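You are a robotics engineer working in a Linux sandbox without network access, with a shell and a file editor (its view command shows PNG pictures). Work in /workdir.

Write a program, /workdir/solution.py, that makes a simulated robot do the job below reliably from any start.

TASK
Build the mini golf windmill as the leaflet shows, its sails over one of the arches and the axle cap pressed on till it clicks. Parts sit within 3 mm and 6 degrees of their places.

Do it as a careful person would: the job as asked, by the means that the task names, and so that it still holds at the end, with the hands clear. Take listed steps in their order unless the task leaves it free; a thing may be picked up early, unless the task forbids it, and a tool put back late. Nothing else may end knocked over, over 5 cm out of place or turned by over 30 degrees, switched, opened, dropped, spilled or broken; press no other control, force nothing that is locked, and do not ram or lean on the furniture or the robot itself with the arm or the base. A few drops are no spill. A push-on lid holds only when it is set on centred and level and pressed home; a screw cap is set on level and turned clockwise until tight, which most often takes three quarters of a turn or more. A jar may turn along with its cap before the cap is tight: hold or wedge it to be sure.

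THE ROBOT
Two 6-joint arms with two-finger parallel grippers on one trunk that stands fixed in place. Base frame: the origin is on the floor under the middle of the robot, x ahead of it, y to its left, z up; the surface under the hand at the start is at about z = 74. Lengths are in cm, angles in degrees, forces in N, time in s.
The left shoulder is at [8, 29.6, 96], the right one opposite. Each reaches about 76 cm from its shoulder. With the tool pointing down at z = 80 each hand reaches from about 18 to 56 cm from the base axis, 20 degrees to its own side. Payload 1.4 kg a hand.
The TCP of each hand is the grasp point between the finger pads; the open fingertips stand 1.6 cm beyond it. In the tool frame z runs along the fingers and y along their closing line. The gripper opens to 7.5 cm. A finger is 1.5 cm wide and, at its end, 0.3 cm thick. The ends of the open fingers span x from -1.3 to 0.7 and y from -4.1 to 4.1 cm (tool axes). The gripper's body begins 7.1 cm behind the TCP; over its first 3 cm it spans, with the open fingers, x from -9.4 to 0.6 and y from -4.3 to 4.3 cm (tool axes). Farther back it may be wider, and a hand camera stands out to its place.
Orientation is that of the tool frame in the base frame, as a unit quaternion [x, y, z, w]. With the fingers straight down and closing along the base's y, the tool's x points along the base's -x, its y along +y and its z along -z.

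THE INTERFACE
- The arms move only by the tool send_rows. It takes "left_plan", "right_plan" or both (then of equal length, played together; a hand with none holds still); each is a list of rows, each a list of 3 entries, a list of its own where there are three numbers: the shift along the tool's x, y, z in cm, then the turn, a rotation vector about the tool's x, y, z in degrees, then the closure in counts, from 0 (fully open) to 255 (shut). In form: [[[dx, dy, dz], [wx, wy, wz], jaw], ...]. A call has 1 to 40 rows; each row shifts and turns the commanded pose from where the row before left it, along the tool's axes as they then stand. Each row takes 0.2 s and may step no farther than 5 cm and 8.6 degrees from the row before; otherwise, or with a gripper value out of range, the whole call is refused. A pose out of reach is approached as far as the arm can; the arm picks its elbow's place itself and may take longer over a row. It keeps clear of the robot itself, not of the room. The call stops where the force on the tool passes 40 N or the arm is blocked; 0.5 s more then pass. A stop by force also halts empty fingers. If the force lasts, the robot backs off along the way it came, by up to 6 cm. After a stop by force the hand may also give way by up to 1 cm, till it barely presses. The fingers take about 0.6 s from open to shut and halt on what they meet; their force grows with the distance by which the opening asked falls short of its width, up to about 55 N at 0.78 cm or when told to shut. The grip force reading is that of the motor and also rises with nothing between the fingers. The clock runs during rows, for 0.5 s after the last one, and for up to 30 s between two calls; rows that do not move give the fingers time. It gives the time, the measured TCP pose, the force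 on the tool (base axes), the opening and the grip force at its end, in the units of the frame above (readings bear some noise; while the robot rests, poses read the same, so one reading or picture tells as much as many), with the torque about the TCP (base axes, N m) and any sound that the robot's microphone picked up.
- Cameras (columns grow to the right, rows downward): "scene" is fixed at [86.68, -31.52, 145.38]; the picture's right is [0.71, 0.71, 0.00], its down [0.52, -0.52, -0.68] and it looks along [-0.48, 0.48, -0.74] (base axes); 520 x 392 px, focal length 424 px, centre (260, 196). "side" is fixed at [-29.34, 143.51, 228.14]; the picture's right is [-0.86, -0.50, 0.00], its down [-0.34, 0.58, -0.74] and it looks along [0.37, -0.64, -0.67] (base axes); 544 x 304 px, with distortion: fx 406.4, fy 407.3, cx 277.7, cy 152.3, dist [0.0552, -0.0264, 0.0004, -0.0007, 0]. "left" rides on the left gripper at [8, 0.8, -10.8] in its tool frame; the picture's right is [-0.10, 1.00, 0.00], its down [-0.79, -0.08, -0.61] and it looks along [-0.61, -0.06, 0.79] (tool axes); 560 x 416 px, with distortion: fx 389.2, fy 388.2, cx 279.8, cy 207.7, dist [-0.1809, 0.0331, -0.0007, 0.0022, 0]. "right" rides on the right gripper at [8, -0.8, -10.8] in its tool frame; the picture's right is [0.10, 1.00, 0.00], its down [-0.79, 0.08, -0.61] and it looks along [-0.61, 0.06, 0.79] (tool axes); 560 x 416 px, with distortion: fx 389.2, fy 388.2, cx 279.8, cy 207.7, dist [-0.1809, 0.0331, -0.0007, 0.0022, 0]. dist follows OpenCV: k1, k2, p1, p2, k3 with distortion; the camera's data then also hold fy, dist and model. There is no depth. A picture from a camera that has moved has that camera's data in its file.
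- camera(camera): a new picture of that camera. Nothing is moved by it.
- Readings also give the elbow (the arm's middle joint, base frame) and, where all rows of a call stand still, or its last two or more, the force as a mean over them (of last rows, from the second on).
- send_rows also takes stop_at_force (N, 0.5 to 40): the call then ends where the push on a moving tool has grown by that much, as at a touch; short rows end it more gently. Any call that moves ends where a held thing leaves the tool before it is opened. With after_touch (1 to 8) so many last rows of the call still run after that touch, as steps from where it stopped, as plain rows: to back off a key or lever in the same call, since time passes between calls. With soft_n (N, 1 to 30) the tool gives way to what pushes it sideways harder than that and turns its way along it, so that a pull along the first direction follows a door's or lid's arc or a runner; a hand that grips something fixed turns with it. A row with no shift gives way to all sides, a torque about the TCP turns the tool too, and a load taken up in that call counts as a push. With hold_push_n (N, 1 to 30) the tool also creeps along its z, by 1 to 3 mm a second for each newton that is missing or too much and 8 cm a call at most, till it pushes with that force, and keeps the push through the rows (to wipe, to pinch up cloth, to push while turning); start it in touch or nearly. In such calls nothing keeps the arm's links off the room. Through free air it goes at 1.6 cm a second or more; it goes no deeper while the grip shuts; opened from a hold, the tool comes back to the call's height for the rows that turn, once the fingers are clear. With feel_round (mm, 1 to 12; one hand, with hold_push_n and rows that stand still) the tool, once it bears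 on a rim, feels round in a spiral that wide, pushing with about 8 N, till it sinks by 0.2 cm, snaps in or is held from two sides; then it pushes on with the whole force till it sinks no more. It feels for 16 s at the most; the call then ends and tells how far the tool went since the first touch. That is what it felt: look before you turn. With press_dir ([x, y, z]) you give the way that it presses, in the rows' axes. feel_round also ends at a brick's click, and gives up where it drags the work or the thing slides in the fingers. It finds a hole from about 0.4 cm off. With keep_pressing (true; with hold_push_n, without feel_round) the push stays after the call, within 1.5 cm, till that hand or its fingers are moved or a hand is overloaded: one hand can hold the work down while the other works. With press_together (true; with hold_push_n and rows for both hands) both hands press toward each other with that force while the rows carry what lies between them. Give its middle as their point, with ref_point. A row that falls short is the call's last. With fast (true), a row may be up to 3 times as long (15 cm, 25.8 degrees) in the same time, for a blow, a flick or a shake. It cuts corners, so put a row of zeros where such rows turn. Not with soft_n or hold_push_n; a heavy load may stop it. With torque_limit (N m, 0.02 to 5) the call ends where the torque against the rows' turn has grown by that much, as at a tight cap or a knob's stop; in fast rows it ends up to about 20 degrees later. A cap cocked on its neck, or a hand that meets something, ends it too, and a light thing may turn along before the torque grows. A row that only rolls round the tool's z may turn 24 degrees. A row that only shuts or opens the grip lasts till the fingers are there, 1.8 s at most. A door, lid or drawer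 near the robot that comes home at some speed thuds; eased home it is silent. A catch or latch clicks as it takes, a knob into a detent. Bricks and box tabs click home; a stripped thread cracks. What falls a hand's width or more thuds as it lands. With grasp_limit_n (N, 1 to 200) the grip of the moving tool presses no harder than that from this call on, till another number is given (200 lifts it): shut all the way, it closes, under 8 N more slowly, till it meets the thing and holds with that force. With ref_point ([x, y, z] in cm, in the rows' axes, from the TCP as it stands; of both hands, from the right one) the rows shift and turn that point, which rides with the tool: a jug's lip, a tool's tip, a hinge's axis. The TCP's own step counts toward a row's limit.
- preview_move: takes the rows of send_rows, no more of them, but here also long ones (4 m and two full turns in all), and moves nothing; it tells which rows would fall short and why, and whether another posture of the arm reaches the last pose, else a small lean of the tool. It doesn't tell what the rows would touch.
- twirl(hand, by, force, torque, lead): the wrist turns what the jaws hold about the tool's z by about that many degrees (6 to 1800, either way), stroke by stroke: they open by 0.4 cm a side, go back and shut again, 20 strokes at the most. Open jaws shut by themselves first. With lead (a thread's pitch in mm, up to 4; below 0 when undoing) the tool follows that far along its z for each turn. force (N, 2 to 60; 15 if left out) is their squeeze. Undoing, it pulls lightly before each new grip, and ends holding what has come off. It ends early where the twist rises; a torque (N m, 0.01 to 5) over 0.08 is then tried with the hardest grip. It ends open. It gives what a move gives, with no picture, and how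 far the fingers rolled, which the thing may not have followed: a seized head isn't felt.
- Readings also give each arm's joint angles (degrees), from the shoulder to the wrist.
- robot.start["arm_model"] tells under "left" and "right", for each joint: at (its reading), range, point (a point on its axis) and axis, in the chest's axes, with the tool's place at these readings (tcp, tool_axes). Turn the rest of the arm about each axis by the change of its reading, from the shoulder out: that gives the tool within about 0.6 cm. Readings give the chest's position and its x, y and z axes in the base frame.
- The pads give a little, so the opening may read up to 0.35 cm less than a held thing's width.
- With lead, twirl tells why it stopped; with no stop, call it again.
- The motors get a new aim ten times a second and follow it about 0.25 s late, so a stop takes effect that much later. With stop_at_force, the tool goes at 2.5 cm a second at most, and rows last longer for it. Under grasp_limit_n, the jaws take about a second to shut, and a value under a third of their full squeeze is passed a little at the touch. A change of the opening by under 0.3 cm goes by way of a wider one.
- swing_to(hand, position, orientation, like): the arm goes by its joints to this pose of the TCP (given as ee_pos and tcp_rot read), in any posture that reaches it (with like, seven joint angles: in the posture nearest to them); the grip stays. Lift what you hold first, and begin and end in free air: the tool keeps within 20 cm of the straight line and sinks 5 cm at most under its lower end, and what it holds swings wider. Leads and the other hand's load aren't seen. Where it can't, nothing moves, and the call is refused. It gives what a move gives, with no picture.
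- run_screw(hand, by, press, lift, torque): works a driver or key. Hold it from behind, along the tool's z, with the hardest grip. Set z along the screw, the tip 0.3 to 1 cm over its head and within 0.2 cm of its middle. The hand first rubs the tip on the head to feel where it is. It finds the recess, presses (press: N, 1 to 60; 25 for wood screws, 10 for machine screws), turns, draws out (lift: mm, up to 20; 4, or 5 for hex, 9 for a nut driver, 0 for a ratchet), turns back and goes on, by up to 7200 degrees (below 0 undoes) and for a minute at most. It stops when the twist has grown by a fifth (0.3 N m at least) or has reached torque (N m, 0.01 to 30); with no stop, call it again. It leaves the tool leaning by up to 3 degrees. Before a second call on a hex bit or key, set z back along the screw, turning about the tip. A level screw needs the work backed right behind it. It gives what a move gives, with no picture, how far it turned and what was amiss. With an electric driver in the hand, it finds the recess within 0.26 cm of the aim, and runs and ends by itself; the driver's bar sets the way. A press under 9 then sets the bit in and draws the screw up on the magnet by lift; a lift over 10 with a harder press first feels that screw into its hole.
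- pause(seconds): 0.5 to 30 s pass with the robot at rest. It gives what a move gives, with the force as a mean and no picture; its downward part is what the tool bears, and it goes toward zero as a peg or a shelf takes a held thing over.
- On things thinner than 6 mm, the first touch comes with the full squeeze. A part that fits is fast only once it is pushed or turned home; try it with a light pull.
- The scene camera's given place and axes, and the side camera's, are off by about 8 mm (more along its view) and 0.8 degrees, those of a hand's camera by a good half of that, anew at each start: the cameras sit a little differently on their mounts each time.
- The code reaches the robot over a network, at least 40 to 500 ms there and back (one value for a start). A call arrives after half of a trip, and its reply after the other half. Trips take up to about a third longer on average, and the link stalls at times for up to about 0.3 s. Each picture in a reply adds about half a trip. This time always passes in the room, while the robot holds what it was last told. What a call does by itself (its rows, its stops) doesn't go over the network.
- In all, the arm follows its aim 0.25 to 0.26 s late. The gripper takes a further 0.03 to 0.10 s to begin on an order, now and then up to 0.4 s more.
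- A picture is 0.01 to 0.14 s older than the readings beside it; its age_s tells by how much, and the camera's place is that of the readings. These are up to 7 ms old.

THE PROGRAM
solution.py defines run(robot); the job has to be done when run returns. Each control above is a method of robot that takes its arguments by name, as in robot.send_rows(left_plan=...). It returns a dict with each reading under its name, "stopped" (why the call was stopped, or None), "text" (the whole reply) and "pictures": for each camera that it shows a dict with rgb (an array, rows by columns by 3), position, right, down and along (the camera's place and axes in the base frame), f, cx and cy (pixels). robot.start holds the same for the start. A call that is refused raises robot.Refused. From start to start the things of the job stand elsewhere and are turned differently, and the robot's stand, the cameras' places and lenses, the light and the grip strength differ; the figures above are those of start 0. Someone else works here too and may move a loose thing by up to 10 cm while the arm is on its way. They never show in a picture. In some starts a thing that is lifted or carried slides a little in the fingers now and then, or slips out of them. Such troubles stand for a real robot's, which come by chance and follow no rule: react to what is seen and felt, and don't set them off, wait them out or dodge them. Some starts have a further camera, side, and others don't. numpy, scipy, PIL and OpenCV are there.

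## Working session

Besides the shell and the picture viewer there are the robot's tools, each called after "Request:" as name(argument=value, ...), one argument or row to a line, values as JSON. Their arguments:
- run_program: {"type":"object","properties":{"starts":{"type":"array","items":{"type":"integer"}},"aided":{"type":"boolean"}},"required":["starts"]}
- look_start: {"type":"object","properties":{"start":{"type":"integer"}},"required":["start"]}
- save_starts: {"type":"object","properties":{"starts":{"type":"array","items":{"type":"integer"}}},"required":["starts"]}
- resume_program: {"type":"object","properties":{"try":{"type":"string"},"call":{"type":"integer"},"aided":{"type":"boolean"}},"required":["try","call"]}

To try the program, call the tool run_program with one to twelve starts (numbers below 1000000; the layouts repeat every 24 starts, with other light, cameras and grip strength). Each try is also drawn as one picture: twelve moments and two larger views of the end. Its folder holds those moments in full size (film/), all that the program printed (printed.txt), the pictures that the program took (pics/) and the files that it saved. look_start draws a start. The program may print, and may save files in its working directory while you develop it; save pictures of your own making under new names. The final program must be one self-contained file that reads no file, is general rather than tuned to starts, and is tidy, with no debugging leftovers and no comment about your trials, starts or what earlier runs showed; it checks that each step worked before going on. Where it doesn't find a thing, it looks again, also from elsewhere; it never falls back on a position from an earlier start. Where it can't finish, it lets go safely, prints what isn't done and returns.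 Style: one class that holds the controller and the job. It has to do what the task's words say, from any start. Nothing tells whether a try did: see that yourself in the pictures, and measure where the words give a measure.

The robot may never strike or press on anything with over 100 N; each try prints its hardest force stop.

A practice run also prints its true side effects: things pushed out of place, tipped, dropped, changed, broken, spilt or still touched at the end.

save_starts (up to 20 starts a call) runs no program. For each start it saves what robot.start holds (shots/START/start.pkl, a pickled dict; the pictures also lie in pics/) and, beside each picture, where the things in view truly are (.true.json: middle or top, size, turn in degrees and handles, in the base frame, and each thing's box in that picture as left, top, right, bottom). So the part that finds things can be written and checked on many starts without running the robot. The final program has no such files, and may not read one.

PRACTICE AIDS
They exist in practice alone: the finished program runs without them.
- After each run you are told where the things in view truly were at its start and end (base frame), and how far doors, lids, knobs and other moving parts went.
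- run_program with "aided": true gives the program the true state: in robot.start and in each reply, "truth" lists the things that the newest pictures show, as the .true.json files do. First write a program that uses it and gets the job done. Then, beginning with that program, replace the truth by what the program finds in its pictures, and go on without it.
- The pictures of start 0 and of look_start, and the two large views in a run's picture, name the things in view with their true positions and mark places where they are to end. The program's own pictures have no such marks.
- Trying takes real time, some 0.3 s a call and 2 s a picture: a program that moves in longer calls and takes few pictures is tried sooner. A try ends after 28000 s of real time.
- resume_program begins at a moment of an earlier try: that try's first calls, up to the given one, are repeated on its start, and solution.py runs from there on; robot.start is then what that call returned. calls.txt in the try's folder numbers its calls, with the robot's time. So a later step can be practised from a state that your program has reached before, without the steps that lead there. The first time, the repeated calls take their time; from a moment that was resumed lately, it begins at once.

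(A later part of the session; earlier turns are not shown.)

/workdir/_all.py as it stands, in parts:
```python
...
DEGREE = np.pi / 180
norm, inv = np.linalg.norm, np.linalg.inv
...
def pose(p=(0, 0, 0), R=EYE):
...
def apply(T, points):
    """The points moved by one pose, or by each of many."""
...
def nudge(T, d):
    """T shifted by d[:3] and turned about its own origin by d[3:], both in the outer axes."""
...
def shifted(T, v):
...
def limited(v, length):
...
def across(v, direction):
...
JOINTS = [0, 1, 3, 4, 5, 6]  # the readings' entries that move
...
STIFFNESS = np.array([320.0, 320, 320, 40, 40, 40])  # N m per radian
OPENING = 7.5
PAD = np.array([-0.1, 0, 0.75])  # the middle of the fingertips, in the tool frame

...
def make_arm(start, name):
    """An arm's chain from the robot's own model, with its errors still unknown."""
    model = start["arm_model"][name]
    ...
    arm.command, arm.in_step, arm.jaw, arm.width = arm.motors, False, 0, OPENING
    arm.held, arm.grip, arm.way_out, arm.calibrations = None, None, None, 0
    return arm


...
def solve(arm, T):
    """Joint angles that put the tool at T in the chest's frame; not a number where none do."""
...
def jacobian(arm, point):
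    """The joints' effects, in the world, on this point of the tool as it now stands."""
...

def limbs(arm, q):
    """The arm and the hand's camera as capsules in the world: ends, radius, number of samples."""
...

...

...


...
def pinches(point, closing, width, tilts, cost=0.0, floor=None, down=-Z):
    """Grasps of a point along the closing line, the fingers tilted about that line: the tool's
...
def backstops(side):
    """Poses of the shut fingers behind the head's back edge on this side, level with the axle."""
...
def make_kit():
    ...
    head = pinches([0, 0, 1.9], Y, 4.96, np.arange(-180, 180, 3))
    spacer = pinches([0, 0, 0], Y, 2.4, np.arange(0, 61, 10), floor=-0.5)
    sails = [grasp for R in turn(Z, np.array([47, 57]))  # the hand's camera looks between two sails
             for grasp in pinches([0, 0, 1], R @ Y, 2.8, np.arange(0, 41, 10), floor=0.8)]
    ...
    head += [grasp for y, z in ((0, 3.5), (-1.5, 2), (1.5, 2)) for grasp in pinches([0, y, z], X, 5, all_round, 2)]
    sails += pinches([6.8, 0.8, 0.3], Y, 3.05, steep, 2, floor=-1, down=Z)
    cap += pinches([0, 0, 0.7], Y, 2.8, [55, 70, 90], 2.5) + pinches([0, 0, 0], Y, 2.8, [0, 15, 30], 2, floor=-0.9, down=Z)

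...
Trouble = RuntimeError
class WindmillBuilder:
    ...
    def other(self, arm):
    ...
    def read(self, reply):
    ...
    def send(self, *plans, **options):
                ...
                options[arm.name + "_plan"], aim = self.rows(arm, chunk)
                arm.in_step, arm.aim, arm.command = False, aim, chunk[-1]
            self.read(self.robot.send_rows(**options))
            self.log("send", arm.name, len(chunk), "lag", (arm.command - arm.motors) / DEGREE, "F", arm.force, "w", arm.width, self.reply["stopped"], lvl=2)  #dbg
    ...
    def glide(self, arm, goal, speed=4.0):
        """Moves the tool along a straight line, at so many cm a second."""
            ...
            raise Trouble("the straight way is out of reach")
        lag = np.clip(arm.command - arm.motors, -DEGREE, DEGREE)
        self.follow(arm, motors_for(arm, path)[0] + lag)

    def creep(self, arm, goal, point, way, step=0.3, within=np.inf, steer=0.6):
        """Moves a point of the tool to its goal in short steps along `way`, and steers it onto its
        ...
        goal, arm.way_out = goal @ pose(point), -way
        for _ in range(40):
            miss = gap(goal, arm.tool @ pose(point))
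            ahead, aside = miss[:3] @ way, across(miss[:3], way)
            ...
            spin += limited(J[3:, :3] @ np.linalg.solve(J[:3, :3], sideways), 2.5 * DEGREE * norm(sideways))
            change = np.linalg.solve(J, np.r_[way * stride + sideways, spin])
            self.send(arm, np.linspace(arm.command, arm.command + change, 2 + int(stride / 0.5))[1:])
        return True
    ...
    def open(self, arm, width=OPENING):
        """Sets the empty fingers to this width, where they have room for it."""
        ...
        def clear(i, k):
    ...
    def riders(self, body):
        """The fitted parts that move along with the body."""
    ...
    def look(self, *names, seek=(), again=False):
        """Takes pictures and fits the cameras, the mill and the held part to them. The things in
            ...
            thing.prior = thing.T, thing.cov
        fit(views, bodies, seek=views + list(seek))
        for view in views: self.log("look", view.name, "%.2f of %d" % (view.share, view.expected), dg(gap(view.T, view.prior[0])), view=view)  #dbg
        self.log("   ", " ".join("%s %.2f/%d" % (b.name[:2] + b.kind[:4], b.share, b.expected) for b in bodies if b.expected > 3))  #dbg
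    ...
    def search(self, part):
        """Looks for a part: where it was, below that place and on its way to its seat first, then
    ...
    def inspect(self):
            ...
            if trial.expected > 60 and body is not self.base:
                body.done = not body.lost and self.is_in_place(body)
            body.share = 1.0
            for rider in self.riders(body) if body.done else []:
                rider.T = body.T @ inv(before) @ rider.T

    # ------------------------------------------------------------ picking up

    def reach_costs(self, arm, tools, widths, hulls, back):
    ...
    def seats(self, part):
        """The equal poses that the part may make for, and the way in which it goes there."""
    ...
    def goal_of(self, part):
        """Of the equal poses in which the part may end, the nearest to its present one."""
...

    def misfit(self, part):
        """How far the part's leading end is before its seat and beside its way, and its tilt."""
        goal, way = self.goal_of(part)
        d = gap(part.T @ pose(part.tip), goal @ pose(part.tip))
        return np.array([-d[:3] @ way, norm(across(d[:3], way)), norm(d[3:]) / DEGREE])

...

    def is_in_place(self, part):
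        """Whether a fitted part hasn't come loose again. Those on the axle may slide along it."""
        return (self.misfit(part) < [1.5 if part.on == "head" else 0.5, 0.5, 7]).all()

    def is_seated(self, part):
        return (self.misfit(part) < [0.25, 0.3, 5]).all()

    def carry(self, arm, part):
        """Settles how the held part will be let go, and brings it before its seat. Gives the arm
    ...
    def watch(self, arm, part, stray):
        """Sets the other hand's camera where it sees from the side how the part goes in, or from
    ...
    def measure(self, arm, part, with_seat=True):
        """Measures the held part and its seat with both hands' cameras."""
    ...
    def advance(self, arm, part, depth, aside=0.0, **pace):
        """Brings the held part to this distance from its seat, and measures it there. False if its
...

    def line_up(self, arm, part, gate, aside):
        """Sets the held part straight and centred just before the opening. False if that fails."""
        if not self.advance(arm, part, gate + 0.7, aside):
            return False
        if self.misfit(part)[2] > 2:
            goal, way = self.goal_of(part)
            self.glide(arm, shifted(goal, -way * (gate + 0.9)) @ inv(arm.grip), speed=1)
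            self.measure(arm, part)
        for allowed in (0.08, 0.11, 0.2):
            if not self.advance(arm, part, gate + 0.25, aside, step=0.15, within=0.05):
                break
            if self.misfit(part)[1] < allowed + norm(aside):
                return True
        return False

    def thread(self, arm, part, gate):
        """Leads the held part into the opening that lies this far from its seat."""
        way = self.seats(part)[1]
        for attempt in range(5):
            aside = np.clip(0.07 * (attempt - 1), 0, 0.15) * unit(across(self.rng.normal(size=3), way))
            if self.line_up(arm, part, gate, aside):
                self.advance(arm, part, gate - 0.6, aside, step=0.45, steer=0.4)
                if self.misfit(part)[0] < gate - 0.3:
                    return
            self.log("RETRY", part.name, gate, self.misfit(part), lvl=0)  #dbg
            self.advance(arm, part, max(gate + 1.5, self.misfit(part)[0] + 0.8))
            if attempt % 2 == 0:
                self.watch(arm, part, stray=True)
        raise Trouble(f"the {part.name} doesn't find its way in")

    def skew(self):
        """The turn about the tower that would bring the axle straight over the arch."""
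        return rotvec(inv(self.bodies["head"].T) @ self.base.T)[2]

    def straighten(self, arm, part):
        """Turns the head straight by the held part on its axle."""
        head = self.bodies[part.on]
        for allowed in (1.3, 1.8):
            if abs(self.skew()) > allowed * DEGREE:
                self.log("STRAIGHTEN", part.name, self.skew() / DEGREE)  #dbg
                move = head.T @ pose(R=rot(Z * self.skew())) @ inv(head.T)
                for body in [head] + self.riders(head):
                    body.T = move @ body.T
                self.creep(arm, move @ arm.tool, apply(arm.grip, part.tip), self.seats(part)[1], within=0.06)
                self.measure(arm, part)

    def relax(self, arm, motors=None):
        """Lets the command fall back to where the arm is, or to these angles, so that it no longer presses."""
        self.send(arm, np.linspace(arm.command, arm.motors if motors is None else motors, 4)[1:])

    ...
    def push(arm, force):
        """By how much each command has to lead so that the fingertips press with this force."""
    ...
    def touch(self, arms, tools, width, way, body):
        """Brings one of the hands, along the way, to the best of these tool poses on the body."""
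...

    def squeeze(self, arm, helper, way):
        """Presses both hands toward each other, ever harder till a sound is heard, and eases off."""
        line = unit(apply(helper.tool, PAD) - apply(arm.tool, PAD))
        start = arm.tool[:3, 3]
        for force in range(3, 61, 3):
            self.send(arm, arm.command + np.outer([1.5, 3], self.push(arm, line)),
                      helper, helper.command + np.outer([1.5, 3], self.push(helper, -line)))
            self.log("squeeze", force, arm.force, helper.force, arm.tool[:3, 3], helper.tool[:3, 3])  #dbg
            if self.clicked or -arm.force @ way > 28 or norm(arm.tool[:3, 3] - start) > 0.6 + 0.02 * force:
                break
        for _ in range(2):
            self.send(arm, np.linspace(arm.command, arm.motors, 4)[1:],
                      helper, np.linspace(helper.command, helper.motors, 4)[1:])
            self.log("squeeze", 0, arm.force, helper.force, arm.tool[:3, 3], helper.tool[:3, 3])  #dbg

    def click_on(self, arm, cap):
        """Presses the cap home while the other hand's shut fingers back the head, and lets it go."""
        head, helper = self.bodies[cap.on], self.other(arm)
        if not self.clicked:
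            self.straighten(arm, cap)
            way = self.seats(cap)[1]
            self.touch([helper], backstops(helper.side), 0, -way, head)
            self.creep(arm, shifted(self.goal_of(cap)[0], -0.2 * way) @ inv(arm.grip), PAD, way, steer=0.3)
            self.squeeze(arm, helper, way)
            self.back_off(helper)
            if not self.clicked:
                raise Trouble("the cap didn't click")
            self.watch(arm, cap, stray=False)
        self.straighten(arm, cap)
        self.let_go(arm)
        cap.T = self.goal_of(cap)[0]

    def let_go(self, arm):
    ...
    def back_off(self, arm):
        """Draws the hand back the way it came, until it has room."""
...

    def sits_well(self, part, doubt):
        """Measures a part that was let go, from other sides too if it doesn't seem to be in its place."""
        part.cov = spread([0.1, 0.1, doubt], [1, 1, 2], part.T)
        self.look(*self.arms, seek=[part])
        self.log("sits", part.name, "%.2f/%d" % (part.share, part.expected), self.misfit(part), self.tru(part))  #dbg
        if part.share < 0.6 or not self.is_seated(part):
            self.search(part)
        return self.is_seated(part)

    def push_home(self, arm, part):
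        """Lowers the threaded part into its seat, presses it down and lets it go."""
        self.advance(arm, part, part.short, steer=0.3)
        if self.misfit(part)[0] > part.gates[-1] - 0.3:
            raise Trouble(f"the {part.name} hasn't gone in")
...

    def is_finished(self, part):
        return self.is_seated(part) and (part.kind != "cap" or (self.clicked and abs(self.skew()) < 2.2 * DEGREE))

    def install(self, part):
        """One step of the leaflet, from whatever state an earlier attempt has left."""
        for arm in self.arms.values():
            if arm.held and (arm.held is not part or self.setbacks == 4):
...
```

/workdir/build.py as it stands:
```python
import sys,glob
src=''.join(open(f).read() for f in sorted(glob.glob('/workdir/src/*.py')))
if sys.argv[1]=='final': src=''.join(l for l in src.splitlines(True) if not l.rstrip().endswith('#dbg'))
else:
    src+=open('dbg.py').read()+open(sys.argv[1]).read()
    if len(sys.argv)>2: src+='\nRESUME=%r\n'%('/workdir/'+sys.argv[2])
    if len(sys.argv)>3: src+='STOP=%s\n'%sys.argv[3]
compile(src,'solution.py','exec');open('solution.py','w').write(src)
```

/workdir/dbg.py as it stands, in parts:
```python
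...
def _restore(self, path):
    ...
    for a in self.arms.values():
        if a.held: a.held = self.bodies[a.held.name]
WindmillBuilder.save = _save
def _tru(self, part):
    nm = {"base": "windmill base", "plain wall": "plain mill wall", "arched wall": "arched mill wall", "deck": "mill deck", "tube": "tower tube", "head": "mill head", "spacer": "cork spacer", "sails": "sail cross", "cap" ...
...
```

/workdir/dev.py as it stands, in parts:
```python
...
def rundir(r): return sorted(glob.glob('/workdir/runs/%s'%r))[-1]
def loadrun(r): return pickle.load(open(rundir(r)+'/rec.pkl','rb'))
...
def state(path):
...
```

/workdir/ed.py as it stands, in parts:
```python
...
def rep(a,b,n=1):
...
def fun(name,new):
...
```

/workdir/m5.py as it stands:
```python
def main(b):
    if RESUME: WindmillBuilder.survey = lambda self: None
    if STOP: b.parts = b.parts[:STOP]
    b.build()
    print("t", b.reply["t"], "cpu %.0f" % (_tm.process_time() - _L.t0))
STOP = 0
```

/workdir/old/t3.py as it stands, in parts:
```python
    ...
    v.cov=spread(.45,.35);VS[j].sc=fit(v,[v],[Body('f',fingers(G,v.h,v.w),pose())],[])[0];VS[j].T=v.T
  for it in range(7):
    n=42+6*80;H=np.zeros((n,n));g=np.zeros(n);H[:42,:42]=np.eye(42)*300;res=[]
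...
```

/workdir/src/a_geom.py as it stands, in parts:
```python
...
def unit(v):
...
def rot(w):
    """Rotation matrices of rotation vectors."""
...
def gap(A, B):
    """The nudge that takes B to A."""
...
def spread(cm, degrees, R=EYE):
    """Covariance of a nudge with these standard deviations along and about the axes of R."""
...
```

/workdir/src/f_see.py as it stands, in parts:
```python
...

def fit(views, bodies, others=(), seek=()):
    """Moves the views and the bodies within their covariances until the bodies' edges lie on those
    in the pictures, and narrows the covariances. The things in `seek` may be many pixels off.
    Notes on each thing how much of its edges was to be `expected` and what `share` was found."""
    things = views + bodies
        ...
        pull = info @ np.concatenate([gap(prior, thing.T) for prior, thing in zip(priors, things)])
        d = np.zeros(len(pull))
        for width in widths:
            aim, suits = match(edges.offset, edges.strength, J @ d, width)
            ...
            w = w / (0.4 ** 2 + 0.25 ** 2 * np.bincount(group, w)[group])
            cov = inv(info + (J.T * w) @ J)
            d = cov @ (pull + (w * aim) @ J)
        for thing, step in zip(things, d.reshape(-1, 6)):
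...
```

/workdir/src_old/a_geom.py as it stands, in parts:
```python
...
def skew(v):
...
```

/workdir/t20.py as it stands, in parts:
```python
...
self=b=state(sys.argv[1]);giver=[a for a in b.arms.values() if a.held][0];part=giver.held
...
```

```bash
cd /workdir && cp -r src old/src_1215 && python3 - <<'E'
from ed import *
rep('''OPENING = 7.5
''','''FRICTION = np.radians([0.08, 0.2, 0.2, 0.75, 0.55, 0.55])  # how far a turning joint trails its command
OPENING = 7.5
''')
rep('''    arm.held, arm.grip, arm.way_out, arm.calibrations = None, None, None, 0
''','''    arm.held, arm.grip, arm.way_out, arm.calibrations, arm.lead = None, None, None, 0, np.zeros(6)
''')
rep('''                arm.in_step, arm.aim, arm.command = False, aim, chunk[-1]
''','''                for change in np.diff([arm.command, *chunk], axis=0):
                    arm.lead = np.clip(arm.lead + change, -FRICTION, FRICTION)
                arm.in_step, arm.aim, arm.command = False, aim, chunk[-1]
''')
rep('''            change = np.linalg.solve(J, np.r_[way * stride + sideways, spin])
''','''            if MODE[0] & 2 and step != 0.3: spin += limited(J[3:, :3] @ np.linalg.solve(J[:3, :3], way * stride), 2.5 * DEGREE * abs(stride))  #exp
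            change = np.linalg.solve(J, np.r_[way * stride + sideways, spin])
            if MODE[0] & 1 and _ == 0: change += take_up(arm, np.linalg.solve(J, np.r_[way * ahead, 0, 0, 0])) * ([1, 1, 1, 1, 1, 1] if MODE[0] & 4 else [0, 0, 0, 1, 1, 1])  #exp
''')
rep('''def limbs(arm, q):''','''def take_up(arm, change):
    """What to add to a change of the commands, so that friction doesn't swallow its beginning."""
    return 0.85 * (FRICTION * np.sign(change) - arm.lead) * np.minimum(1, abs(change) / (0.25 * DEGREE))


MODE = [0]  #exp
def limbs(arm, q):''')
s=open('dbg.py').read().replace('''        if a.held: a.held = self.bodies[a.held.name]
''','''        if a.held: a.held = self.bodies[a.held.name]
        if not hasattr(a, "lead"): a.lead = np.zeros(6)
''');open('dbg.py','w').write(s)
E
cat > m9.py <<'E'
def main(b):
    arm=[a for a in b.arms.values() if a.held][0];part=arm.held
    goal,way=b.goal_of(part);tool,tip=goal@inv(arm.grip),apply(arm.grip,part.tip);gate=part.gates[0]+1.3
    send=b.send;trace=[]
    def spy(*a,**k): send(*a,**k);trace.append(apply(arm.tool,tip))
    b.send=spy
    for mode in (0,1,5,2):
        MODE[0]=mode;rng=np.random.default_rng(1);out=[];rev=[]
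        for k in range(5):
            T=nudge(shifted(tool,-way*(gate+2)),rng.normal(0,[.15,.15,.15,.015,.015,.015]))
            b.creep(arm,T,tip,-way,within=.1)
            p0=apply(arm.tool,tip);trace.clear();T0=shifted(tool,across(p0-apply(tool,tip),way))
            b.creep(arm,shifted(T0,-way*(gate+.7)),tip,way)
            rev.append(max(norm(across(p-p0,way)) for p in trace))
            for j in range(2):
                T=shifted(T0,across(rng.normal(0,.05,3),way))
                b.creep(arm,shifted(T,-way*(gate+.25)),tip,way,step=.15,within=.05)
            p0=apply(arm.tool,tip);trace.clear()
            b.creep(arm,shifted(T,-way*(gate-.6)),tip,way,step=.45,steer=.4)
            out.append([norm(across(p-apply(T,tip),way)) for p in trace[:2]])
        print(mode,'reversal',np.array(rev),'stroke',np.array(out)[:,0],np.array(out)[:,1])
STOP=0
E
python3 build.py m9.py runs/035_start135/state_sails.pkl; grep "STATE sails call" runs/035_start1{35,41,28,30}/log.txt; grep "STATE deck call" runs/035_start135/log.txt
```

```text
runs/035_start135/log.txt:1  715    67 STATE sails call 715 t 1011.6
runs/035_start141/log.txt:1  749    73 STATE sails call 749 t 846.3
runs/035_start128/log.txt:1  646    66 STATE sails call 646 t 731.0
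runs/035_start130/log.txt:1  659    63 STATE sails call 659 t 715.1
1  425    54 STATE deck call 425 t 605.5
```

Request:
resume_program(
  try="035_start135",
  call=715,
)

```text
start 135: the program ran to its end; ended at 1525 s after 448 calls; force stops 0; side effects: mill sails is still touched; picture: runs/036_start135/film.png
truly, at the start (base frame, cm): plain mill wall middle [52.0, 12.0, 80.0], turned 0.0 degrees; arched mill wall middle [33.5, 9.0, 78.7], turned -90.0 degrees; plain mill wall middle [52.0, 6.0, 80.0], turned 0.0 degrees; arched mill wall middle [39.5, 9.0, 78.7], turned -90.0 degrees; mill deck middle [53.0, -30.5, 76.0], turned -90.0 degrees; tower tube middle [29.4, -2.9, 79.1], turned 179.0 degrees; mill head middle [34.2, -9.5, 78.9], turned -90.0 degrees; cork spacer middle [36.3, -17.6, 75.4], turned 50.0 degrees; sail cross middle [37.5, -30.0, 75.5], turned -90.0 degrees; yellow axle cap middle [40.8, -3.2, 75.2], turned 94.0 degrees; green long-sleeved shirt middle [43.1, 30.1, 76.6], its own corners (two of the hem, then the upper outer ends) [[38.5, 29.5, 74.3], [38.0, 33.9, 74.1], [45.6, 36.2, 75.6], [51.0, 26.5, 74.4]], the middle of its top edge [46.4, 39.9, 74.2], 17% lying open; windmill base middle [50.5, -11.0, 75.5], turned -90.0 degrees; windmill work board middle [44.0, -11.0, 75.5], turned -90.0 degrees; red t-shirt middle [40.2, -53.0, 76.2], its own corners (two of the hem, then the upper outer ends) [[35.1, -55.4, 74.3], [40.6, -52.4, 74.2], [43.4, -59.2, 74.1], [35.8, -41.5, 74.1]], the middle of its top edge [44.7, -49.5, 74.2], 22% lying open; windmill leaflet middle [72.6, -8.4, 87.3], turned -83.0 degrees
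truly, at the end (base frame, cm): plain mill wall middle [50.6, -7.2, 80.2], turned 0.0 degrees; arched mill wall middle [47.3, -11.0, 80.1], turned -90.0 degrees; plain mill wall middle [50.6, -14.8, 80.2], turned 0.0 degrees; arched mill wall middle [53.7, -11.0, 80.1], turned -90.0 degrees; mill deck middle [50.6, -11.0, 85.3], turned -90.0 degrees; tower tube middle [50.7, -11.0, 89.0], turned 93.0 degrees; mill head middle [48.4, -10.8, 95.3], turned -92.0 degrees; cork spacer middle [47.4, -10.8, 95.4], turned 87.0 degrees; sail cross middle [42.3, -10.9, 95.6], turned 125.0 degrees; yellow axle cap middle [40.8, -3.2, 75.2], turned 94.0 degrees; windmill work board middle [44.0, -11.0, 75.5], turned -90.0 degrees; windmill base middle [50.5, -11.0, 75.5], turned -90.0 degrees; green long-sleeved shirt middle [43.1, 30.1, 76.6], its own corners (two of the hem, then the upper outer ends) [[38.5, 29.5, 74.3], [38.0, 33.9, 74.1], [45.6, 36.2, 75.6], [51.0, 26.5, 74.4]], the middle of its top edge [46.4, 39.9, 74.2], 17% lying open; windmill leaflet middle [72.6, -8.4, 87.3], turned -83.0 degrees
0 reversal [0.2  0.29 0.31 0.32 0.26] stroke [0.2  0.14 0.05 0.18 0.09] [0.21 0.08 0.09 0.23 0.18]
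1 reversal [0.2  0.12 0.16 0.45 0.18] stroke [0.08 0.08 0.08 0.05 0.09] [0.05 0.   0.14 0.06 0.08]
5 reversal [0.17 0.11 0.18 0.32 0.16] stroke [0.04 0.31 0.14 0.06 0.19] [0.04 0.1  0.08 0.06 0.15]
2 reversal [0.28 0.34 0.31 0.33 0.43] stroke [0.19 0.27 0.04 0.08 0.35] [0.11 0.19 0.23 0.14 0.18]
```

```bash
cd /workdir && python3 - <<'E'
from ed import *
rep('''            if MODE[0] & 2 and step != 0.3: spin += limited(J[3:, :3] @ np.linalg.solve(J[:3, :3], way * stride), 2.5 * DEGREE * abs(stride))  #exp
''','')
rep('''* ([1, 1, 1, 1, 1, 1] if MODE[0] & 4 else [0, 0, 0, 1, 1, 1])''','''* ([.4, .4, .4, 1, 1, 1] if MODE[0] & 4 else [0, 0, 0, 1, 1, 1])''')
s=open('m9.py').read().replace('(0,1,5,2)','(0,1,5,9)').replace('range(5)','range(7)').replace('step=.45,steer=.4','step=.15 if mode&8 else .45,steer=.4').replace('trace[:2]','(trace[1:3] if mode&8 else trace[:2])')
open('m9.py','w').write(s)
E
python3 build.py m9.py runs/035_start141/state_sails.pkl
```

```text
(no output)
```

Request:
resume_program(
  try="035_start141",
  call=749,
)

```text
start 141: the program ran to its end; ended at 1481 s after 691 calls; force stops 0; side effects: mill sails is still touched; picture: runs/037_start141/film.png
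truly, at the start (base frame, cm): plain mill wall middle [47.0, 17.0, 80.0], turned 0.0 degrees; arched mill wall middle [28.5, 14.0, 78.7], turned -90.0 degrees; plain mill wall middle [47.0, 11.0, 80.0], turned 0.0 degrees; arched mill wall middle [34.5, 14.0, 78.7], turned -90.0 degrees; mill deck middle [48.0, -25.5, 76.0], turned -90.0 degrees; tower tube middle [56.5, 19.5, 78.8], turned -170.0 degrees; mill head middle [29.2, -4.5, 78.9], turned -90.0 degrees; cork spacer middle [21.6, -13.1, 74.8], turned -167.0 degrees; sail cross middle [32.5, -25.0, 75.5], turned -90.0 degrees; yellow axle cap middle [30.4, -13.1, 75.2], turned -108.0 degrees; green long-sleeved shirt middle [38.1, 35.1, 76.6], its own corners (two of the hem, then the upper outer ends) [[33.5, 34.5, 74.3], [33.0, 38.9, 74.1], [40.6, 41.2, 75.6], [46.0, 31.5, 74.4]], the middle of its top edge [41.4, 44.9, 74.2], 17% lying open; windmill base middle [45.5, -6.0, 75.5], turned -90.0 degrees; red t-shirt middle [35.2, -48.0, 76.2], its own corners (two of the hem, then the upper outer ends) [[30.1, -50.4, 74.3], [35.6, -47.4, 74.2], [38.4, -54.2, 74.1], [30.8, -36.5, 74.1]], the middle of its top edge [39.7, -44.5, 74.2], 22% lying open; windmill work board middle [39.0, -6.0, 75.5], turned -90.0 degrees; windmill leaflet middle [67.5, -6.7, 87.3], turned -85.0 degrees; folded t-shirt middle [61.1, -45.0, 77.1], turned -89.0 degrees
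truly, at the end (base frame, cm): plain mill wall middle [45.6, -2.2, 80.2], turned 0.0 degrees; arched mill wall middle [42.4, -6.0, 80.1], turned -90.0 degrees; plain mill wall middle [45.6, -9.8, 80.2], turned 0.0 degrees; arched mill wall middle [48.7, -6.0, 80.1], turned -90.0 degrees; mill deck middle [45.7, -6.1, 85.3], turned -90.0 degrees; tower tube middle [45.6, -6.1, 89.0], turned 159.0 degrees; mill head middle [43.3, -6.0, 95.3], turned -90.0 degrees; cork spacer middle [42.3, -6.0, 95.4], turned -90.0 degrees; sail cross middle [36.9, -6.3, 95.6], turned -89.0 degrees; yellow axle cap middle [30.4, -13.1, 75.2], turned -108.0 degrees; windmill work board middle [39.0, -6.0, 75.5], turned -90.0 degrees; windmill base middle [45.5, -6.0, 75.5], turned -90.0 degrees; windmill leaflet middle [67.5, -6.7, 87.3], turned -85.0 degrees; green long-sleeved shirt middle [38.1, 35.1, 76.6], its own corners (two of the hem, then the upper outer ends) [[33.5, 34.5, 74.3], [33.0, 38.9, 74.1], [40.6, 41.2, 75.6], [46.0, 31.5, 74.4]], the middle of its top edge [41.4, 44.9, 74.2], 17% lying open
0 reversal [0.32 0.31 0.4  0.22 0.45 0.4  0.33] stroke [0.08 0.17 0.16 0.13 0.18 0.05 0.23] [0.1  0.09 0.14 0.13 0.25 0.06 0.22]
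1 reversal [0.19 0.15 0.1  0.26 0.13 0.12 0.12] stroke [0.25 0.08 0.06 0.14 0.15 0.22 0.13] [0.02 0.12 0.17 0.15 0.16 0.14 0.09]
5 reversal [0.09 0.12 0.23 0.28 0.07 0.11 0.12] stroke [0.07 0.11 0.28 0.09 0.11 0.08 0.04] [0.01 0.04 0.14 0.14 0.04 0.09 0.08]
9 reversal [0.07 0.14 0.13 0.32 0.29 0.13 0.14] stroke [0.1  0.06 0.13 0.12 0.04 0.03 0.11] [0.03 0.08 0.06 0.03 0.02 0.03 0.15]
```

```bash
cd /workdir && cat > t40.py <<'E'
exec(open('dev.py').read())
import re
d,side,a,b=sys.argv[1:5]
R=loadrun(d)[0]
L=open(rundir(d)+'/log.txt').read().split('\n')
arm=state(sys.argv[5]).arms[side]
f=lambda s:np.array(re.search(r'\[(.*?)\]',s).group(1).split(),float)
def q(i):
    r=R[i][2];return solve(arm,inv(arm.chest)@pose(r[side+'_ee_pos'],Rotation.from_quat(r[side+'_tcp_rot']).as_matrix()))/DEGREE
last=None;fm=lambda v:' '.join('%4d'%round(100*x) for x in v)
for i,l in enumerate(L):
    w=l.split()
    if len(w)>5 and w[3]=='send':
        c=int(w[1]);cmd=q(c)+f(l)
        if int(a)<=c<=int(b):
            ja=(np.array(R[c][2][side+'_joint angles'])-R[c-1][2][side+'_joint angles'])[JOINTS]
            print(c,'dcmd',fm((cmd-last)[:5]),'| dq',fm((q(c)-q(c-1))[:5]),'| rd',fm(ja[:5]),'| miss',fm(f(L[i+1])[:3]))
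        last=cmd
E
grep -n "creep \[ *0\.[89]" runs/037_start141/log.txt | awk '{printf "%s ", $2}' ; echo; python3 t40.py 037_start141 right 150 196 035_start141/state_sails.pkl
```

```text
15 28 55 66 79 89 132 146 171 181 193 202 226 248 259 285 315 326 338 366 373 388 416 423 436 443 455 467 481 493 521 550 567 574 597 627 644 673 685 
150 dcmd  -31    6   -2  -28  -21 | dq  -32   10   -5  -16  -43 | rd  -30   10   10  -40  -30 | miss   36   -8   10
151 dcmd  -30   -1   -2  -29  -21 | dq  -29   -1  -11   -4  -17 | rd  -30    0  -10  -10  -20 | miss   22   -2    4
152 dcmd  -24   10   -7  -25  -19 | dq  -33   12   -6  -34  -28 | rd  -30   10  -10  -30  -30 | miss    6    0    4
153 dcmd   -9    4    3   -6   -5 | dq   -5   -5   12  -44   -4 | rd  -10    0    0  -20    0 | miss    2   -8  -11
154 dcmd   -6    6    6   -2   -1 | dq    1    4   -3    6    7 | rd    0    0   10    0  -10 | miss    2   -8  -10
155 dcmd   -5    4    6   -1   -1 | dq   -9   10   -6    3  -12 | rd  -10   10    0  -20    0 | miss   -2   -9   -6
156 dcmd   -5   -1    8    0    0 | dq   -6   16   -7   -4    3 | rd    0   10  -10    0    0 | miss   -7   -8   -3
157 dcmd   -4   -4    7    0    0 | dq    0    1    2   -3    0 | rd    0    0    0    0    0 | miss   -7   -8   -2
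158 dcmd   -4   -5    7   -1    0 | dq   -1   -2    2   -1   -1 | rd    0    0    0    0    0 | miss   -7   -7   -2
159 dcmd  -79   51  -28  -81  -62 | dq  -76   30   -1  -35  -23 | rd  -80   30   10  -40  -30 | miss   45   21   10
160 dcmd  -68   60  -44  -80  -61 | dq  -74   42  -21  -78  -81 | rd  -70   50  -40  -60  -60 | miss    7   17   14
161 dcmd   -7    9  -15  -12   -9 | dq  -17   17  -31   -7   -4 | rd  -20   20  -30  -20  -20 | miss   -8   12    3
162 dcmd  118  -66   21  249  150 | dq   87  -43   -9  130    1 | rd   90  -50   10  110   10 | miss -213    5    7
163 dcmd   98  -57   22   99   78 | dq  102  -44   41   38   91 | rd  100  -40   30   70  100 | miss -165    2    3
164 dcmd   71  -41    3  115   54 | dq   83  -31   -5  159   68 | rd   80  -30  -10  160   50 | miss -119    6    8
165 dcmd   56  -36   12   58   41 | dq   64  -54   -2   97   39 | rd   70  -50  -10  110   50 | miss  -85    2   -8
166 dcmd   55  -22   14   60   41 | dq   59    5  -18   81   61 | rd   50  -10    0   60   50 | miss  -61   -4   -7
167 dcmd   52  -29   19   61   42 | dq   41  -41   21   54   31 | rd   50  -30   10   60   40 | miss  -37    2  -10
168 dcmd   41  -10    9   47   30 | dq   41  -12    6   55   29 | rd   40  -10    0   60   30 | miss  -15    2   -6
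169 dcmd   18   -2    3   20   13 | dq   16   -6   21   18   10 | rd   20  -10   30   10   10 | miss   -4    8    6
170 dcmd    7    0   -6    5    3 | dq   19   14  -17   32   23 | rd   20   10  -10   20   20 | miss    2    4    6
171 dcmd  -55   22   21 -262 -129 | dq  -70  -15   21 -133  -45 | rd  -80  -10   20 -140  -50 | miss   92    7  -16
172 dcmd  -49   49   -1  -98  -36 | dq  -31   32   12 -134  -29 | rd  -30   30   10 -130  -40 | miss   69   -8  -16
173 dcmd  -55   45   -9  -62  -32 | dq  -65   41   21 -136  -67 | rd  -60   40   10 -120  -50 | miss   37  -10   -1
174 dcmd  -57   24   -8  -60  -42 | dq  -39   55  -19  -16   -2 | rd  -50   50  -10  -30  -10 | miss   14   -3   15
175 dcmd  -27   -1   -6  -28  -19 | dq  -37  -13    7  -40  -44 | rd  -30    0   10  -40  -40 | miss    0    1    9
176 dcmd  -24   10  -14  -28  -21 | dq  -26   22  -19  -25  -21 | rd  -30   20  -30  -20  -20 | miss   30    0   10
177 dcmd  -26    7   -9  -29  -21 | dq   -8    0   -3   -4   -7 | rd    0    0    0    0  -10 | miss   26    1    8
178 dcmd  -25   10  -11  -28  -20 | dq  -36    4  -31  -20  -27 | rd  -40    0  -30  -20  -20 | miss    4   -3   -9
179 dcmd   -6   10    0   -4   -4 | dq  -16   -1    8  -50  -10 | rd  -20    0   10  -50  -20 | miss   -6   -5  -15
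180 dcmd   -2   10    4   -1    0 | dq   -1   -3    4   -9   -7 | rd    0    0    0    0    0 | miss   -6   -5  -15
181 dcmd   -2   11    4    1    0 | dq    5    8   34  -31   10 | rd    0    0   40  -40    0 | miss   -1    1    2
182 dcmd  -78   50  -31  -81  -62 | dq  -83   68  -14  -76  -60 | rd  -80   60  -10  -70  -60 | miss   43    9   24
183 dcmd  -68   41  -36  -74  -59 | dq  -68   29  -73   -8  -58 | rd  -70   30  -70  -20  -60 | miss    2    1    2
184 dcmd  107  -89   78  207  195 | dq  107  -62  105   45   95 | rd  110  -50   90   60  110 | miss -204    2   21
185 dcmd   88  -84   50   64   74 | dq   96  -57   -3   93  102 | rd   90  -70    0  100   80 | miss -163  -13   -7
186 dcmd   65  -50   35   77   57 | dq   56  -45   30   94   44 | rd   60  -30   30   70   60 | miss -126   -2    1
187 dcmd   56  -38   19   62   44 | dq   43  -35   17   55   35 | rd   50  -40   20   50   30 | miss -102    3    0
188 dcmd   55  -30   13   61   42 | dq   59  -44    5   92   48 | rd   60  -40   10  100   60 | miss  -71    6   -9
189 dcmd   57  -18   11   63   42 | dq   56   -4    2   54   46 | rd   60  -10    0   70   40 | miss  -46    0   -5
190 dcmd   51  -25   13   60   39 | dq   39  -38   25   50   31 | rd   40  -30   20   50   30 | miss  -23    8   -5
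191 dcmd   29   -1   -1   30   19 | dq   44    0   -8   41   28 | rd   40    0    0   20   40 | miss   -5   -3   -6
192 dcmd  -65   36  -20 -195 -152 | dq  -39   -2   35  -89  -46 | rd  -50  -10   30  -80  -70 | miss  122   10    8
193 dcmd  -52   32  -21  -67  -44 | dq  -68   37  -34  -66  -56 | rd  -60   30  -30  -60  -60 | miss   85    4    2
194 dcmd  -53   33  -18  -63  -43 | dq  -58   36    7  -96  -66 | rd  -60   50  -10  -80  -40 | miss   58   -1   15
195 dcmd  -55   17  -15  -61  -42 | dq  -49   25  -45  -39  -37 | rd  -50   20  -40  -40  -50 | miss   28  -11   -2
196 dcmd  -54   24   -8  -54  -39 | dq  -70   15    0  -65  -50 | rd  -70   10    0  -80  -60 | miss   -4    0   -1
```

```bash
cd /workdir && python3 - <<'E'
from ed import *
rep('''FRICTION = np.radians([0.08, 0.2, 0.2, 0.75, 0.55, 0.55])  # how far a turning joint trails its command''','''FRICTION = np.radians([0, 0, 0, 0.75, 0.55, 0.55])  # how far a turning wrist joint trails its command''')
rep('''MODE = [0]  #exp
''','')
rep('''            change = np.linalg.solve(J, np.r_[way * stride + sideways, spin])
            if MODE[0] & 1 and _ == 0: change += take_up(arm, np.linalg.solve(J, np.r_[way * ahead, 0, 0, 0])) * ([.4, .4, .4, 1, 1, 1] if MODE[0] & 4 else [0, 0, 0, 1, 1, 1])  #exp
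''','''            change = np.linalg.solve(J, np.r_[way * stride + sideways, spin])
            if count == 0:
                change += take_up(arm, np.linalg.solve(J, np.r_[way * ahead, 0, 0, 0]))
''')
rep('''        for _ in range(40):
            miss = gap(goal''','''        for count in range(40):
            miss = gap(goal''')
rep('''        lag = np.clip(arm.command - arm.motors, -DEGREE, DEGREE)
        self.follow''','''        lag = np.clip(arm.command - arm.motors + take_up(arm, path[-1] - arm.q), -DEGREE, DEGREE)
        self.follow''')
rep('''def fit(views, bodies, others=(), seek=()):
    """Moves the views and the bodies within their covariances until the bodies' edges lie on those
    in the pictures, and narrows the covariances. The things in `seek` may be many pixels off.
''','''def tie_terms(things, part, support):
    """How a fitted part's distance from the axis of its seat follows the things' nudges, and that
    distance, both in units of its play. A part that is far off is hardly drawn back."""
    seat, points = support.T @ part.seat, apply(part.T, np.outer([0, 0, 1, 1], part.tip))
    sides = seat[:3, [0, 1, 0, 1]].T
    miss = np.sum(sides * (seat[:3, 3] - points), 1)
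    J = np.hstack([np.c_[sides, np.cross(points - thing.T[:3, 3], sides)] * ((thing is part) - (thing is support))
                   for thing in things])
    play = np.hypot(0.05, norm(miss))
    return J / play, miss / play


def fit(views, bodies, others=(), seek=(), ties=()):
    """Moves the views and the bodies within their covariances until the bodies' edges lie on those
    in the pictures, and narrows the covariances. The things in `seek` may be many pixels off, and
    `ties` are pairs of a part and the body on whose plug or axle it sits.
''')
rep('''        d = np.zeros(len(pull))
        for width in widths:''','''        d, stiffness = np.zeros(len(pull)), info
        for terms, miss in (tie_terms(things, *tie) for tie in ties):
            stiffness, pull = stiffness + terms.T @ terms, pull + miss @ terms
        for width in widths:''')
rep('''cov = inv(info + (J.T * w) @ J)
            d = cov''','''cov = inv(stiffness + (J.T * w) @ J)
            d = cov''')
rep('''        fit(views, bodies, seek=views + list(seek))
''','''        ties = [(part, body) for body in bodies for part in bodies
                if part.done and part.on == body.name and body is not self.base]
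        fit(views, bodies, seek=views + list(seek), ties=ties)
''')
rep('''    spacer = pinches([0, 0, 0], Y, 2.4, np.arange(0, 61, 10), floor=-0.5)
''','''    spacer = pinches([0, 0, 0], Y, 2.4, np.arange(0, 61, 10), floor=-0.5)
''')
rep('''    sails += pinches([6.8''','''    spacer += pinches([0, 0, 0.25], Y, 2.4, [70, 80, 90], 1.5)
    sails += pinches([6.8''')
fun('thread','''
    def thread(self, arm, part, gate):
        """Leads the held part into the opening that lies this far from its seat. At the axle it aims
        a little high, since a mill that is pushed tips back and so lifts the axle into the hole."""
        for attempt in range(5):
            way = self.seats(part)[1]
            aside = np.clip(0.05 * (attempt - 1), 0, 0.12) * unit(across(self.rng.normal(size=3), way))
            aside += 0.07 * across(Z, way)
            lined_up = self.line_up(arm, part, gate, aside)
            start = shifted(arm.tool, -way * max(gate + 1.5 - self.misfit(part)[0], 0.8))
            if lined_up:
                self.advance(arm, part, gate - 0.6, aside, step=0.18)
                if self.misfit(part)[0] < gate - 0.3:
                    return
            self.log("RETRY", part.name, gate, self.misfit(part), lvl=0)  #dbg
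            self.creep(arm, start, apply(arm.grip, part.tip), -way)
            arm.way_out = -way
            if attempt % 2 == 0:
                self.watch(arm, part, stray=True)
            else:
                self.measure(arm, part)
        raise Trouble(f"the {part.name} doesn't find its way in")
''')
fun('line_up','''
    def line_up(self, arm, part, gate, aside):
        """Sets the held part straight and centred just before the opening. False if that fails."""
        if not self.advance(arm, part, gate + 0.7, aside):
            return False
        if self.misfit(part)[2] > 2:
            goal, way = self.goal_of(part)
            self.glide(arm, shifted(goal, -way * (gate + 0.9)) @ inv(arm.grip), speed=1)
            self.measure(arm, part)
        for allowed in (0.08, 0.11, 0.2):
            if not self.advance(arm, part, gate + 0.25, aside, step=0.15, within=0.05):
                break
            if self.misfit(part, aside)[1] < allowed:
                return True
        return False
''')
rep('''    def misfit(self, part):''','''    def misfit(self, part, aside=0.0):''')
rep('''d = gap(part.T @ pose(part.tip), goal @ pose(part.tip))
        return np.array''','''d = gap(part.T @ pose(part.tip), shifted(goal, aside) @ pose(part.tip))
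        return np.array''')
fun('straighten','''
    def straighten(self, arm, part):
        """Turns the head straight by the held part on its axle."""
        head = self.bodies[part.on]
        for allowed in (1.3, 1.8, 2.2):
            if abs(self.skew()) > allowed * DEGREE:
                self.log("STRAIGHTEN", part.name, self.skew() / DEGREE)  #dbg
                move = head.T @ pose(R=rot(Z * self.skew())) @ inv(head.T)
                for body in [head] + self.riders(head):
                    body.T = move @ body.T
                tool = move @ arm.tool
                self.glide(arm, tool, speed=0.6)
                self.creep(arm, tool, apply(arm.grip, part.tip), self.seats(part)[1], within=0.06)
                self.measure(arm, part)
''')
fun('squeeze','''
    def squeeze(self, arm, helper, way):
        """Presses both hands toward each other, ever harder till a sound is heard, and eases off."""
        start, end = apply(arm.tool, PAD), apply(helper.tool, PAD)

        def harder(hand, line):
            aside = across(start - apply(hand.tool, PAD), line)
            steering = np.linalg.solve(jacobian(hand, PAD), np.r_[limited(0.5 * aside, 0.1), 0, 0, 0])
            return hand.command + np.outer([0.5, 1], self.push(hand, 3 * line) + steering)

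        for force in range(3, 61, 3):
            self.send(arm, harder(arm, unit(end - start)), helper, harder(helper, unit(start - end)))
            self.log("squeeze", force, arm.force, helper.force, arm.tool[:3, 3], helper.tool[:3, 3])  #dbg
            if self.clicked or -arm.force @ way > 28 or norm(apply(arm.tool, PAD) - start) > 0.6 + 0.02 * force:
                break
        for _ in range(2):
            self.send(arm, np.linspace(arm.command, arm.motors, 4)[1:],
                      helper, np.linspace(helper.command, helper.motors, 4)[1:])
            self.log("squeeze", 0, arm.force, helper.force, arm.tool[:3, 3], helper.tool[:3, 3])  #dbg
''')
fun('click_on','''
    def click_on(self, arm, cap):
        """Presses the cap home while the other hand's shut fingers back the head, and lets it go."""
        head, helper = self.bodies[cap.on], self.other(arm)
        self.straighten(arm, cap)
        if not self.clicked:
            way = self.seats(cap)[1]
            self.touch([helper], backstops(helper.side), 0, -way, head)
            self.creep(arm, shifted(self.goal_of(cap)[0], -0.2 * way) @ inv(arm.grip), PAD, way, steer=0.3)
            self.squeeze(arm, helper, way)
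            self.back_off(helper)
            if not self.clicked:
                raise Trouble("the cap didn't click")
        self.let_go(arm)
        cap.T = self.goal_of(cap)[0]
''')
fun('sits_well','''
    def sits_well(self, part, doubt):
        """Measures a part that was let go, from other sides too if it doesn't seem to be in its place."""
        part.cov, seek = spread([0.1, 0.1, doubt], [1, 1, 2], part.T), [part]
        if part.on == "head":
            part.cov, self.bodies["head"].cov = spread(0.3, 2), spread([0.2, 0.2, 0.1], [0.5, 0.8, 2.5])
            seek.append(self.bodies["head"])
        self.look(*self.arms, seek=seek)
        self.log("sits", part.name, "%.2f/%d" % (part.share, part.expected), self.misfit(part), "skew %.1f" % (self.skew() / DEGREE), self.tru(part))  #dbg
        if part.share < 0.6 or not self.is_seated(part):
            self.search(part)
        return self.is_seated(part)
''')
fun('is_finished','''
    def is_finished(self, part):
        if part.kind == "cap":
            return self.clicked and abs(self.skew()) < min(2.2 + 0.3 * self.setbacks, 3.5) * DEGREE
        return self.is_seated(part)
''')
fun('is_in_place','''
    def is_in_place(self, part):
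        """Whether a fitted part hasn't come loose again. Those on the axle may slide along it, and
        can't leave it once the cap has clicked."""
        if part.on == "head":
            return self.clicked or (self.misfit(part) < [1.5, 1, 12]).all()
        return (self.misfit(part) < [0.5, 0.5, 7]).all()
''')
E
sed -n '/^def lock/,/^def tie/p' src/f_see.py; sed -n '/^def shifted/,/^def spread/p' src/a_geom.py
```

```text
def lock(thing, views, bodies, others):
    """Moves a view, or a body with its riders, within its covariance to where the edges roughly agree."""
    prior, sign = thing.T, -1 if thing in views else 1
    edges = joined([find_edges(view, bodies, others, 1) for view in views])
    if edges.weight.sum() < 4:
        return
    J = edge_terms(edges, thing.T)
    doubt = np.sqrt(((J @ thing.cov) * J).sum(1))
    doubts = [np.percentile(np.r_[0, doubt[edges.view == i]], 80) for i in range(len(views))]
    for factor, limit in ((2.5, 60), (0.7, 16)):
        if factor * max(doubts) > 3:
            edges = joined([find_edges(view, bodies, others, np.clip(factor * doubt, 3, limit))
                            for view, doubt in zip(views, doubts)])
            if edges.weight.sum() >= 4:
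                J = sign * edge_terms(edges, thing.T)
                move = nudge(thing.T, best_nudge(J, edges, gap(prior, thing.T), thing.cov)) @ inv(thing.T)
                for moved in bodies if sign > 0 else views:
                    moved.T = move @ moved.T


def tie_terms(things, part, support):
def shifted(T, v):
    return pose(T[..., :3, 3] + v, T[..., :3, :3])


def spread(cm, degrees, R=EYE):
```

```bash
cd /workdir && python3 - <<'E'
from ed import *
rep('''        return self.is_seated(part)

    def install''','''        return self.is_seated(part) or (part.on == "head" and self.clicked)

    def install''')
rep('''                rider.T = body.T @ inv(before) @ rider.T
''','''                rider.T = body.T @ inv(before) @ rider.T
        self.bodies["cap"].done &= abs(self.skew()) < 4 * DEGREE
        self.log("SKEW %.1f" % (self.skew() / DEGREE), lvl=0)  #dbg
''')
E
python3 build.py m5.py runs/035_start141/state_sails.pkl
```

```text
(no output)
```

Request:
resume_program(
  try="035_start141",
  call=749,
)

```text
start 141: the program ran to its end; ended at 1072 s after 202 calls; force stops 0; side effects: none; picture: runs/038_start141/film.png
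truly, at the start (base frame, cm): plain mill wall middle [47.0, 17.0, 80.0], turned 0.0 degrees; arched mill wall middle [28.5, 14.0, 78.7], turned -90.0 degrees; plain mill wall middle [47.0, 11.0, 80.0], turned 0.0 degrees; arched mill wall middle [34.5, 14.0, 78.7], turned -90.0 degrees; mill deck middle [48.0, -25.5, 76.0], turned -90.0 degrees; tower tube middle [56.5, 19.5, 78.8], turned -170.0 degrees; mill head middle [29.2, -4.5, 78.9], turned -90.0 degrees; cork spacer middle [21.6, -13.1, 74.8], turned -167.0 degrees; sail cross middle [32.5, -25.0, 75.5], turned -90.0 degrees; yellow axle cap middle [30.4, -13.1, 75.2], turned -108.0 degrees; green long-sleeved shirt middle [38.1, 35.1, 76.6], its own corners (two of the hem, then the upper outer ends) [[33.5, 34.5, 74.3], [33.0, 38.9, 74.1], [40.6, 41.2, 75.6], [46.0, 31.5, 74.4]], the middle of its top edge [41.4, 44.9, 74.2], 17% lying open; windmill base middle [45.5, -6.0, 75.5], turned -90.0 degrees; red t-shirt middle [35.2, -48.0, 76.2], its own corners (two of the hem, then the upper outer ends) [[30.1, -50.4, 74.3], [35.6, -47.4, 74.2], [38.4, -54.2, 74.1], [30.8, -36.5, 74.1]], the middle of its top edge [39.7, -44.5, 74.2], 22% lying open; windmill work board middle [39.0, -6.0, 75.5], turned -90.0 degrees; windmill leaflet middle [67.5, -6.7, 87.3], turned -85.0 degrees; folded t-shirt middle [61.1, -45.0, 77.1], turned -89.0 degrees
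truly, at the end (base frame, cm): plain mill wall middle [45.6, -2.2, 80.2], turned 0.0 degrees; arched mill wall middle [42.4, -6.0, 80.1], turned -90.0 degrees; plain mill wall middle [45.6, -9.8, 80.2], turned 0.0 degrees; arched mill wall middle [48.8, -6.0, 80.1], turned -90.0 degrees; mill deck middle [45.7, -6.1, 85.3], turned -90.0 degrees; tower tube middle [45.7, -6.1, 89.0], turned 160.0 degrees; mill head middle [43.4, -6.2, 95.3], turned -89.0 degrees; cork spacer middle [42.4, -6.2, 95.4], turned -89.0 degrees; sail cross middle [40.6, -6.3, 95.4], turned -89.0 degrees; yellow axle cap middle [38.9, -6.3, 95.5], turned -89.0 degrees; green long-sleeved shirt middle [38.1, 35.1, 76.6], its own corners (two of the hem, then the upper outer ends) [[33.5, 34.5, 74.3], [33.0, 38.9, 74.1], [40.6, 41.2, 75.6], [46.0, 31.5, 74.4]], the middle of its top edge [41.4, 44.9, 74.2], 17% lying open; red t-shirt middle [35.2, -48.0, 76.2], its own corners (two of the hem, then the upper outer ends) [[30.1, -50.4, 74.3], [35.6, -47.4, 74.2], [38.4, -54.2, 74.1], [30.8, -36.5, 74.1]], the middle of its top edge [39.7, -44.5, 74.2], 22% lying open; folded t-shirt middle [61.1, -45.0, 77.1], turned -89.0 degrees; folded t-shirt middle [61.0, -45.9, 75.0], turned -91.0 degrees; windmill base middle [45.5, -6.0, 75.5], turned -90.0 degrees; windmill work board middle [39.0, -6.0, 75.5], turned -90.0 degrees
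RETRY sails 3.0 [3.13 0.52 3.2 ]
SOUND heard: snap
SKEW -1.2
The windmill is built.
t 1072.3 cpu 8
```

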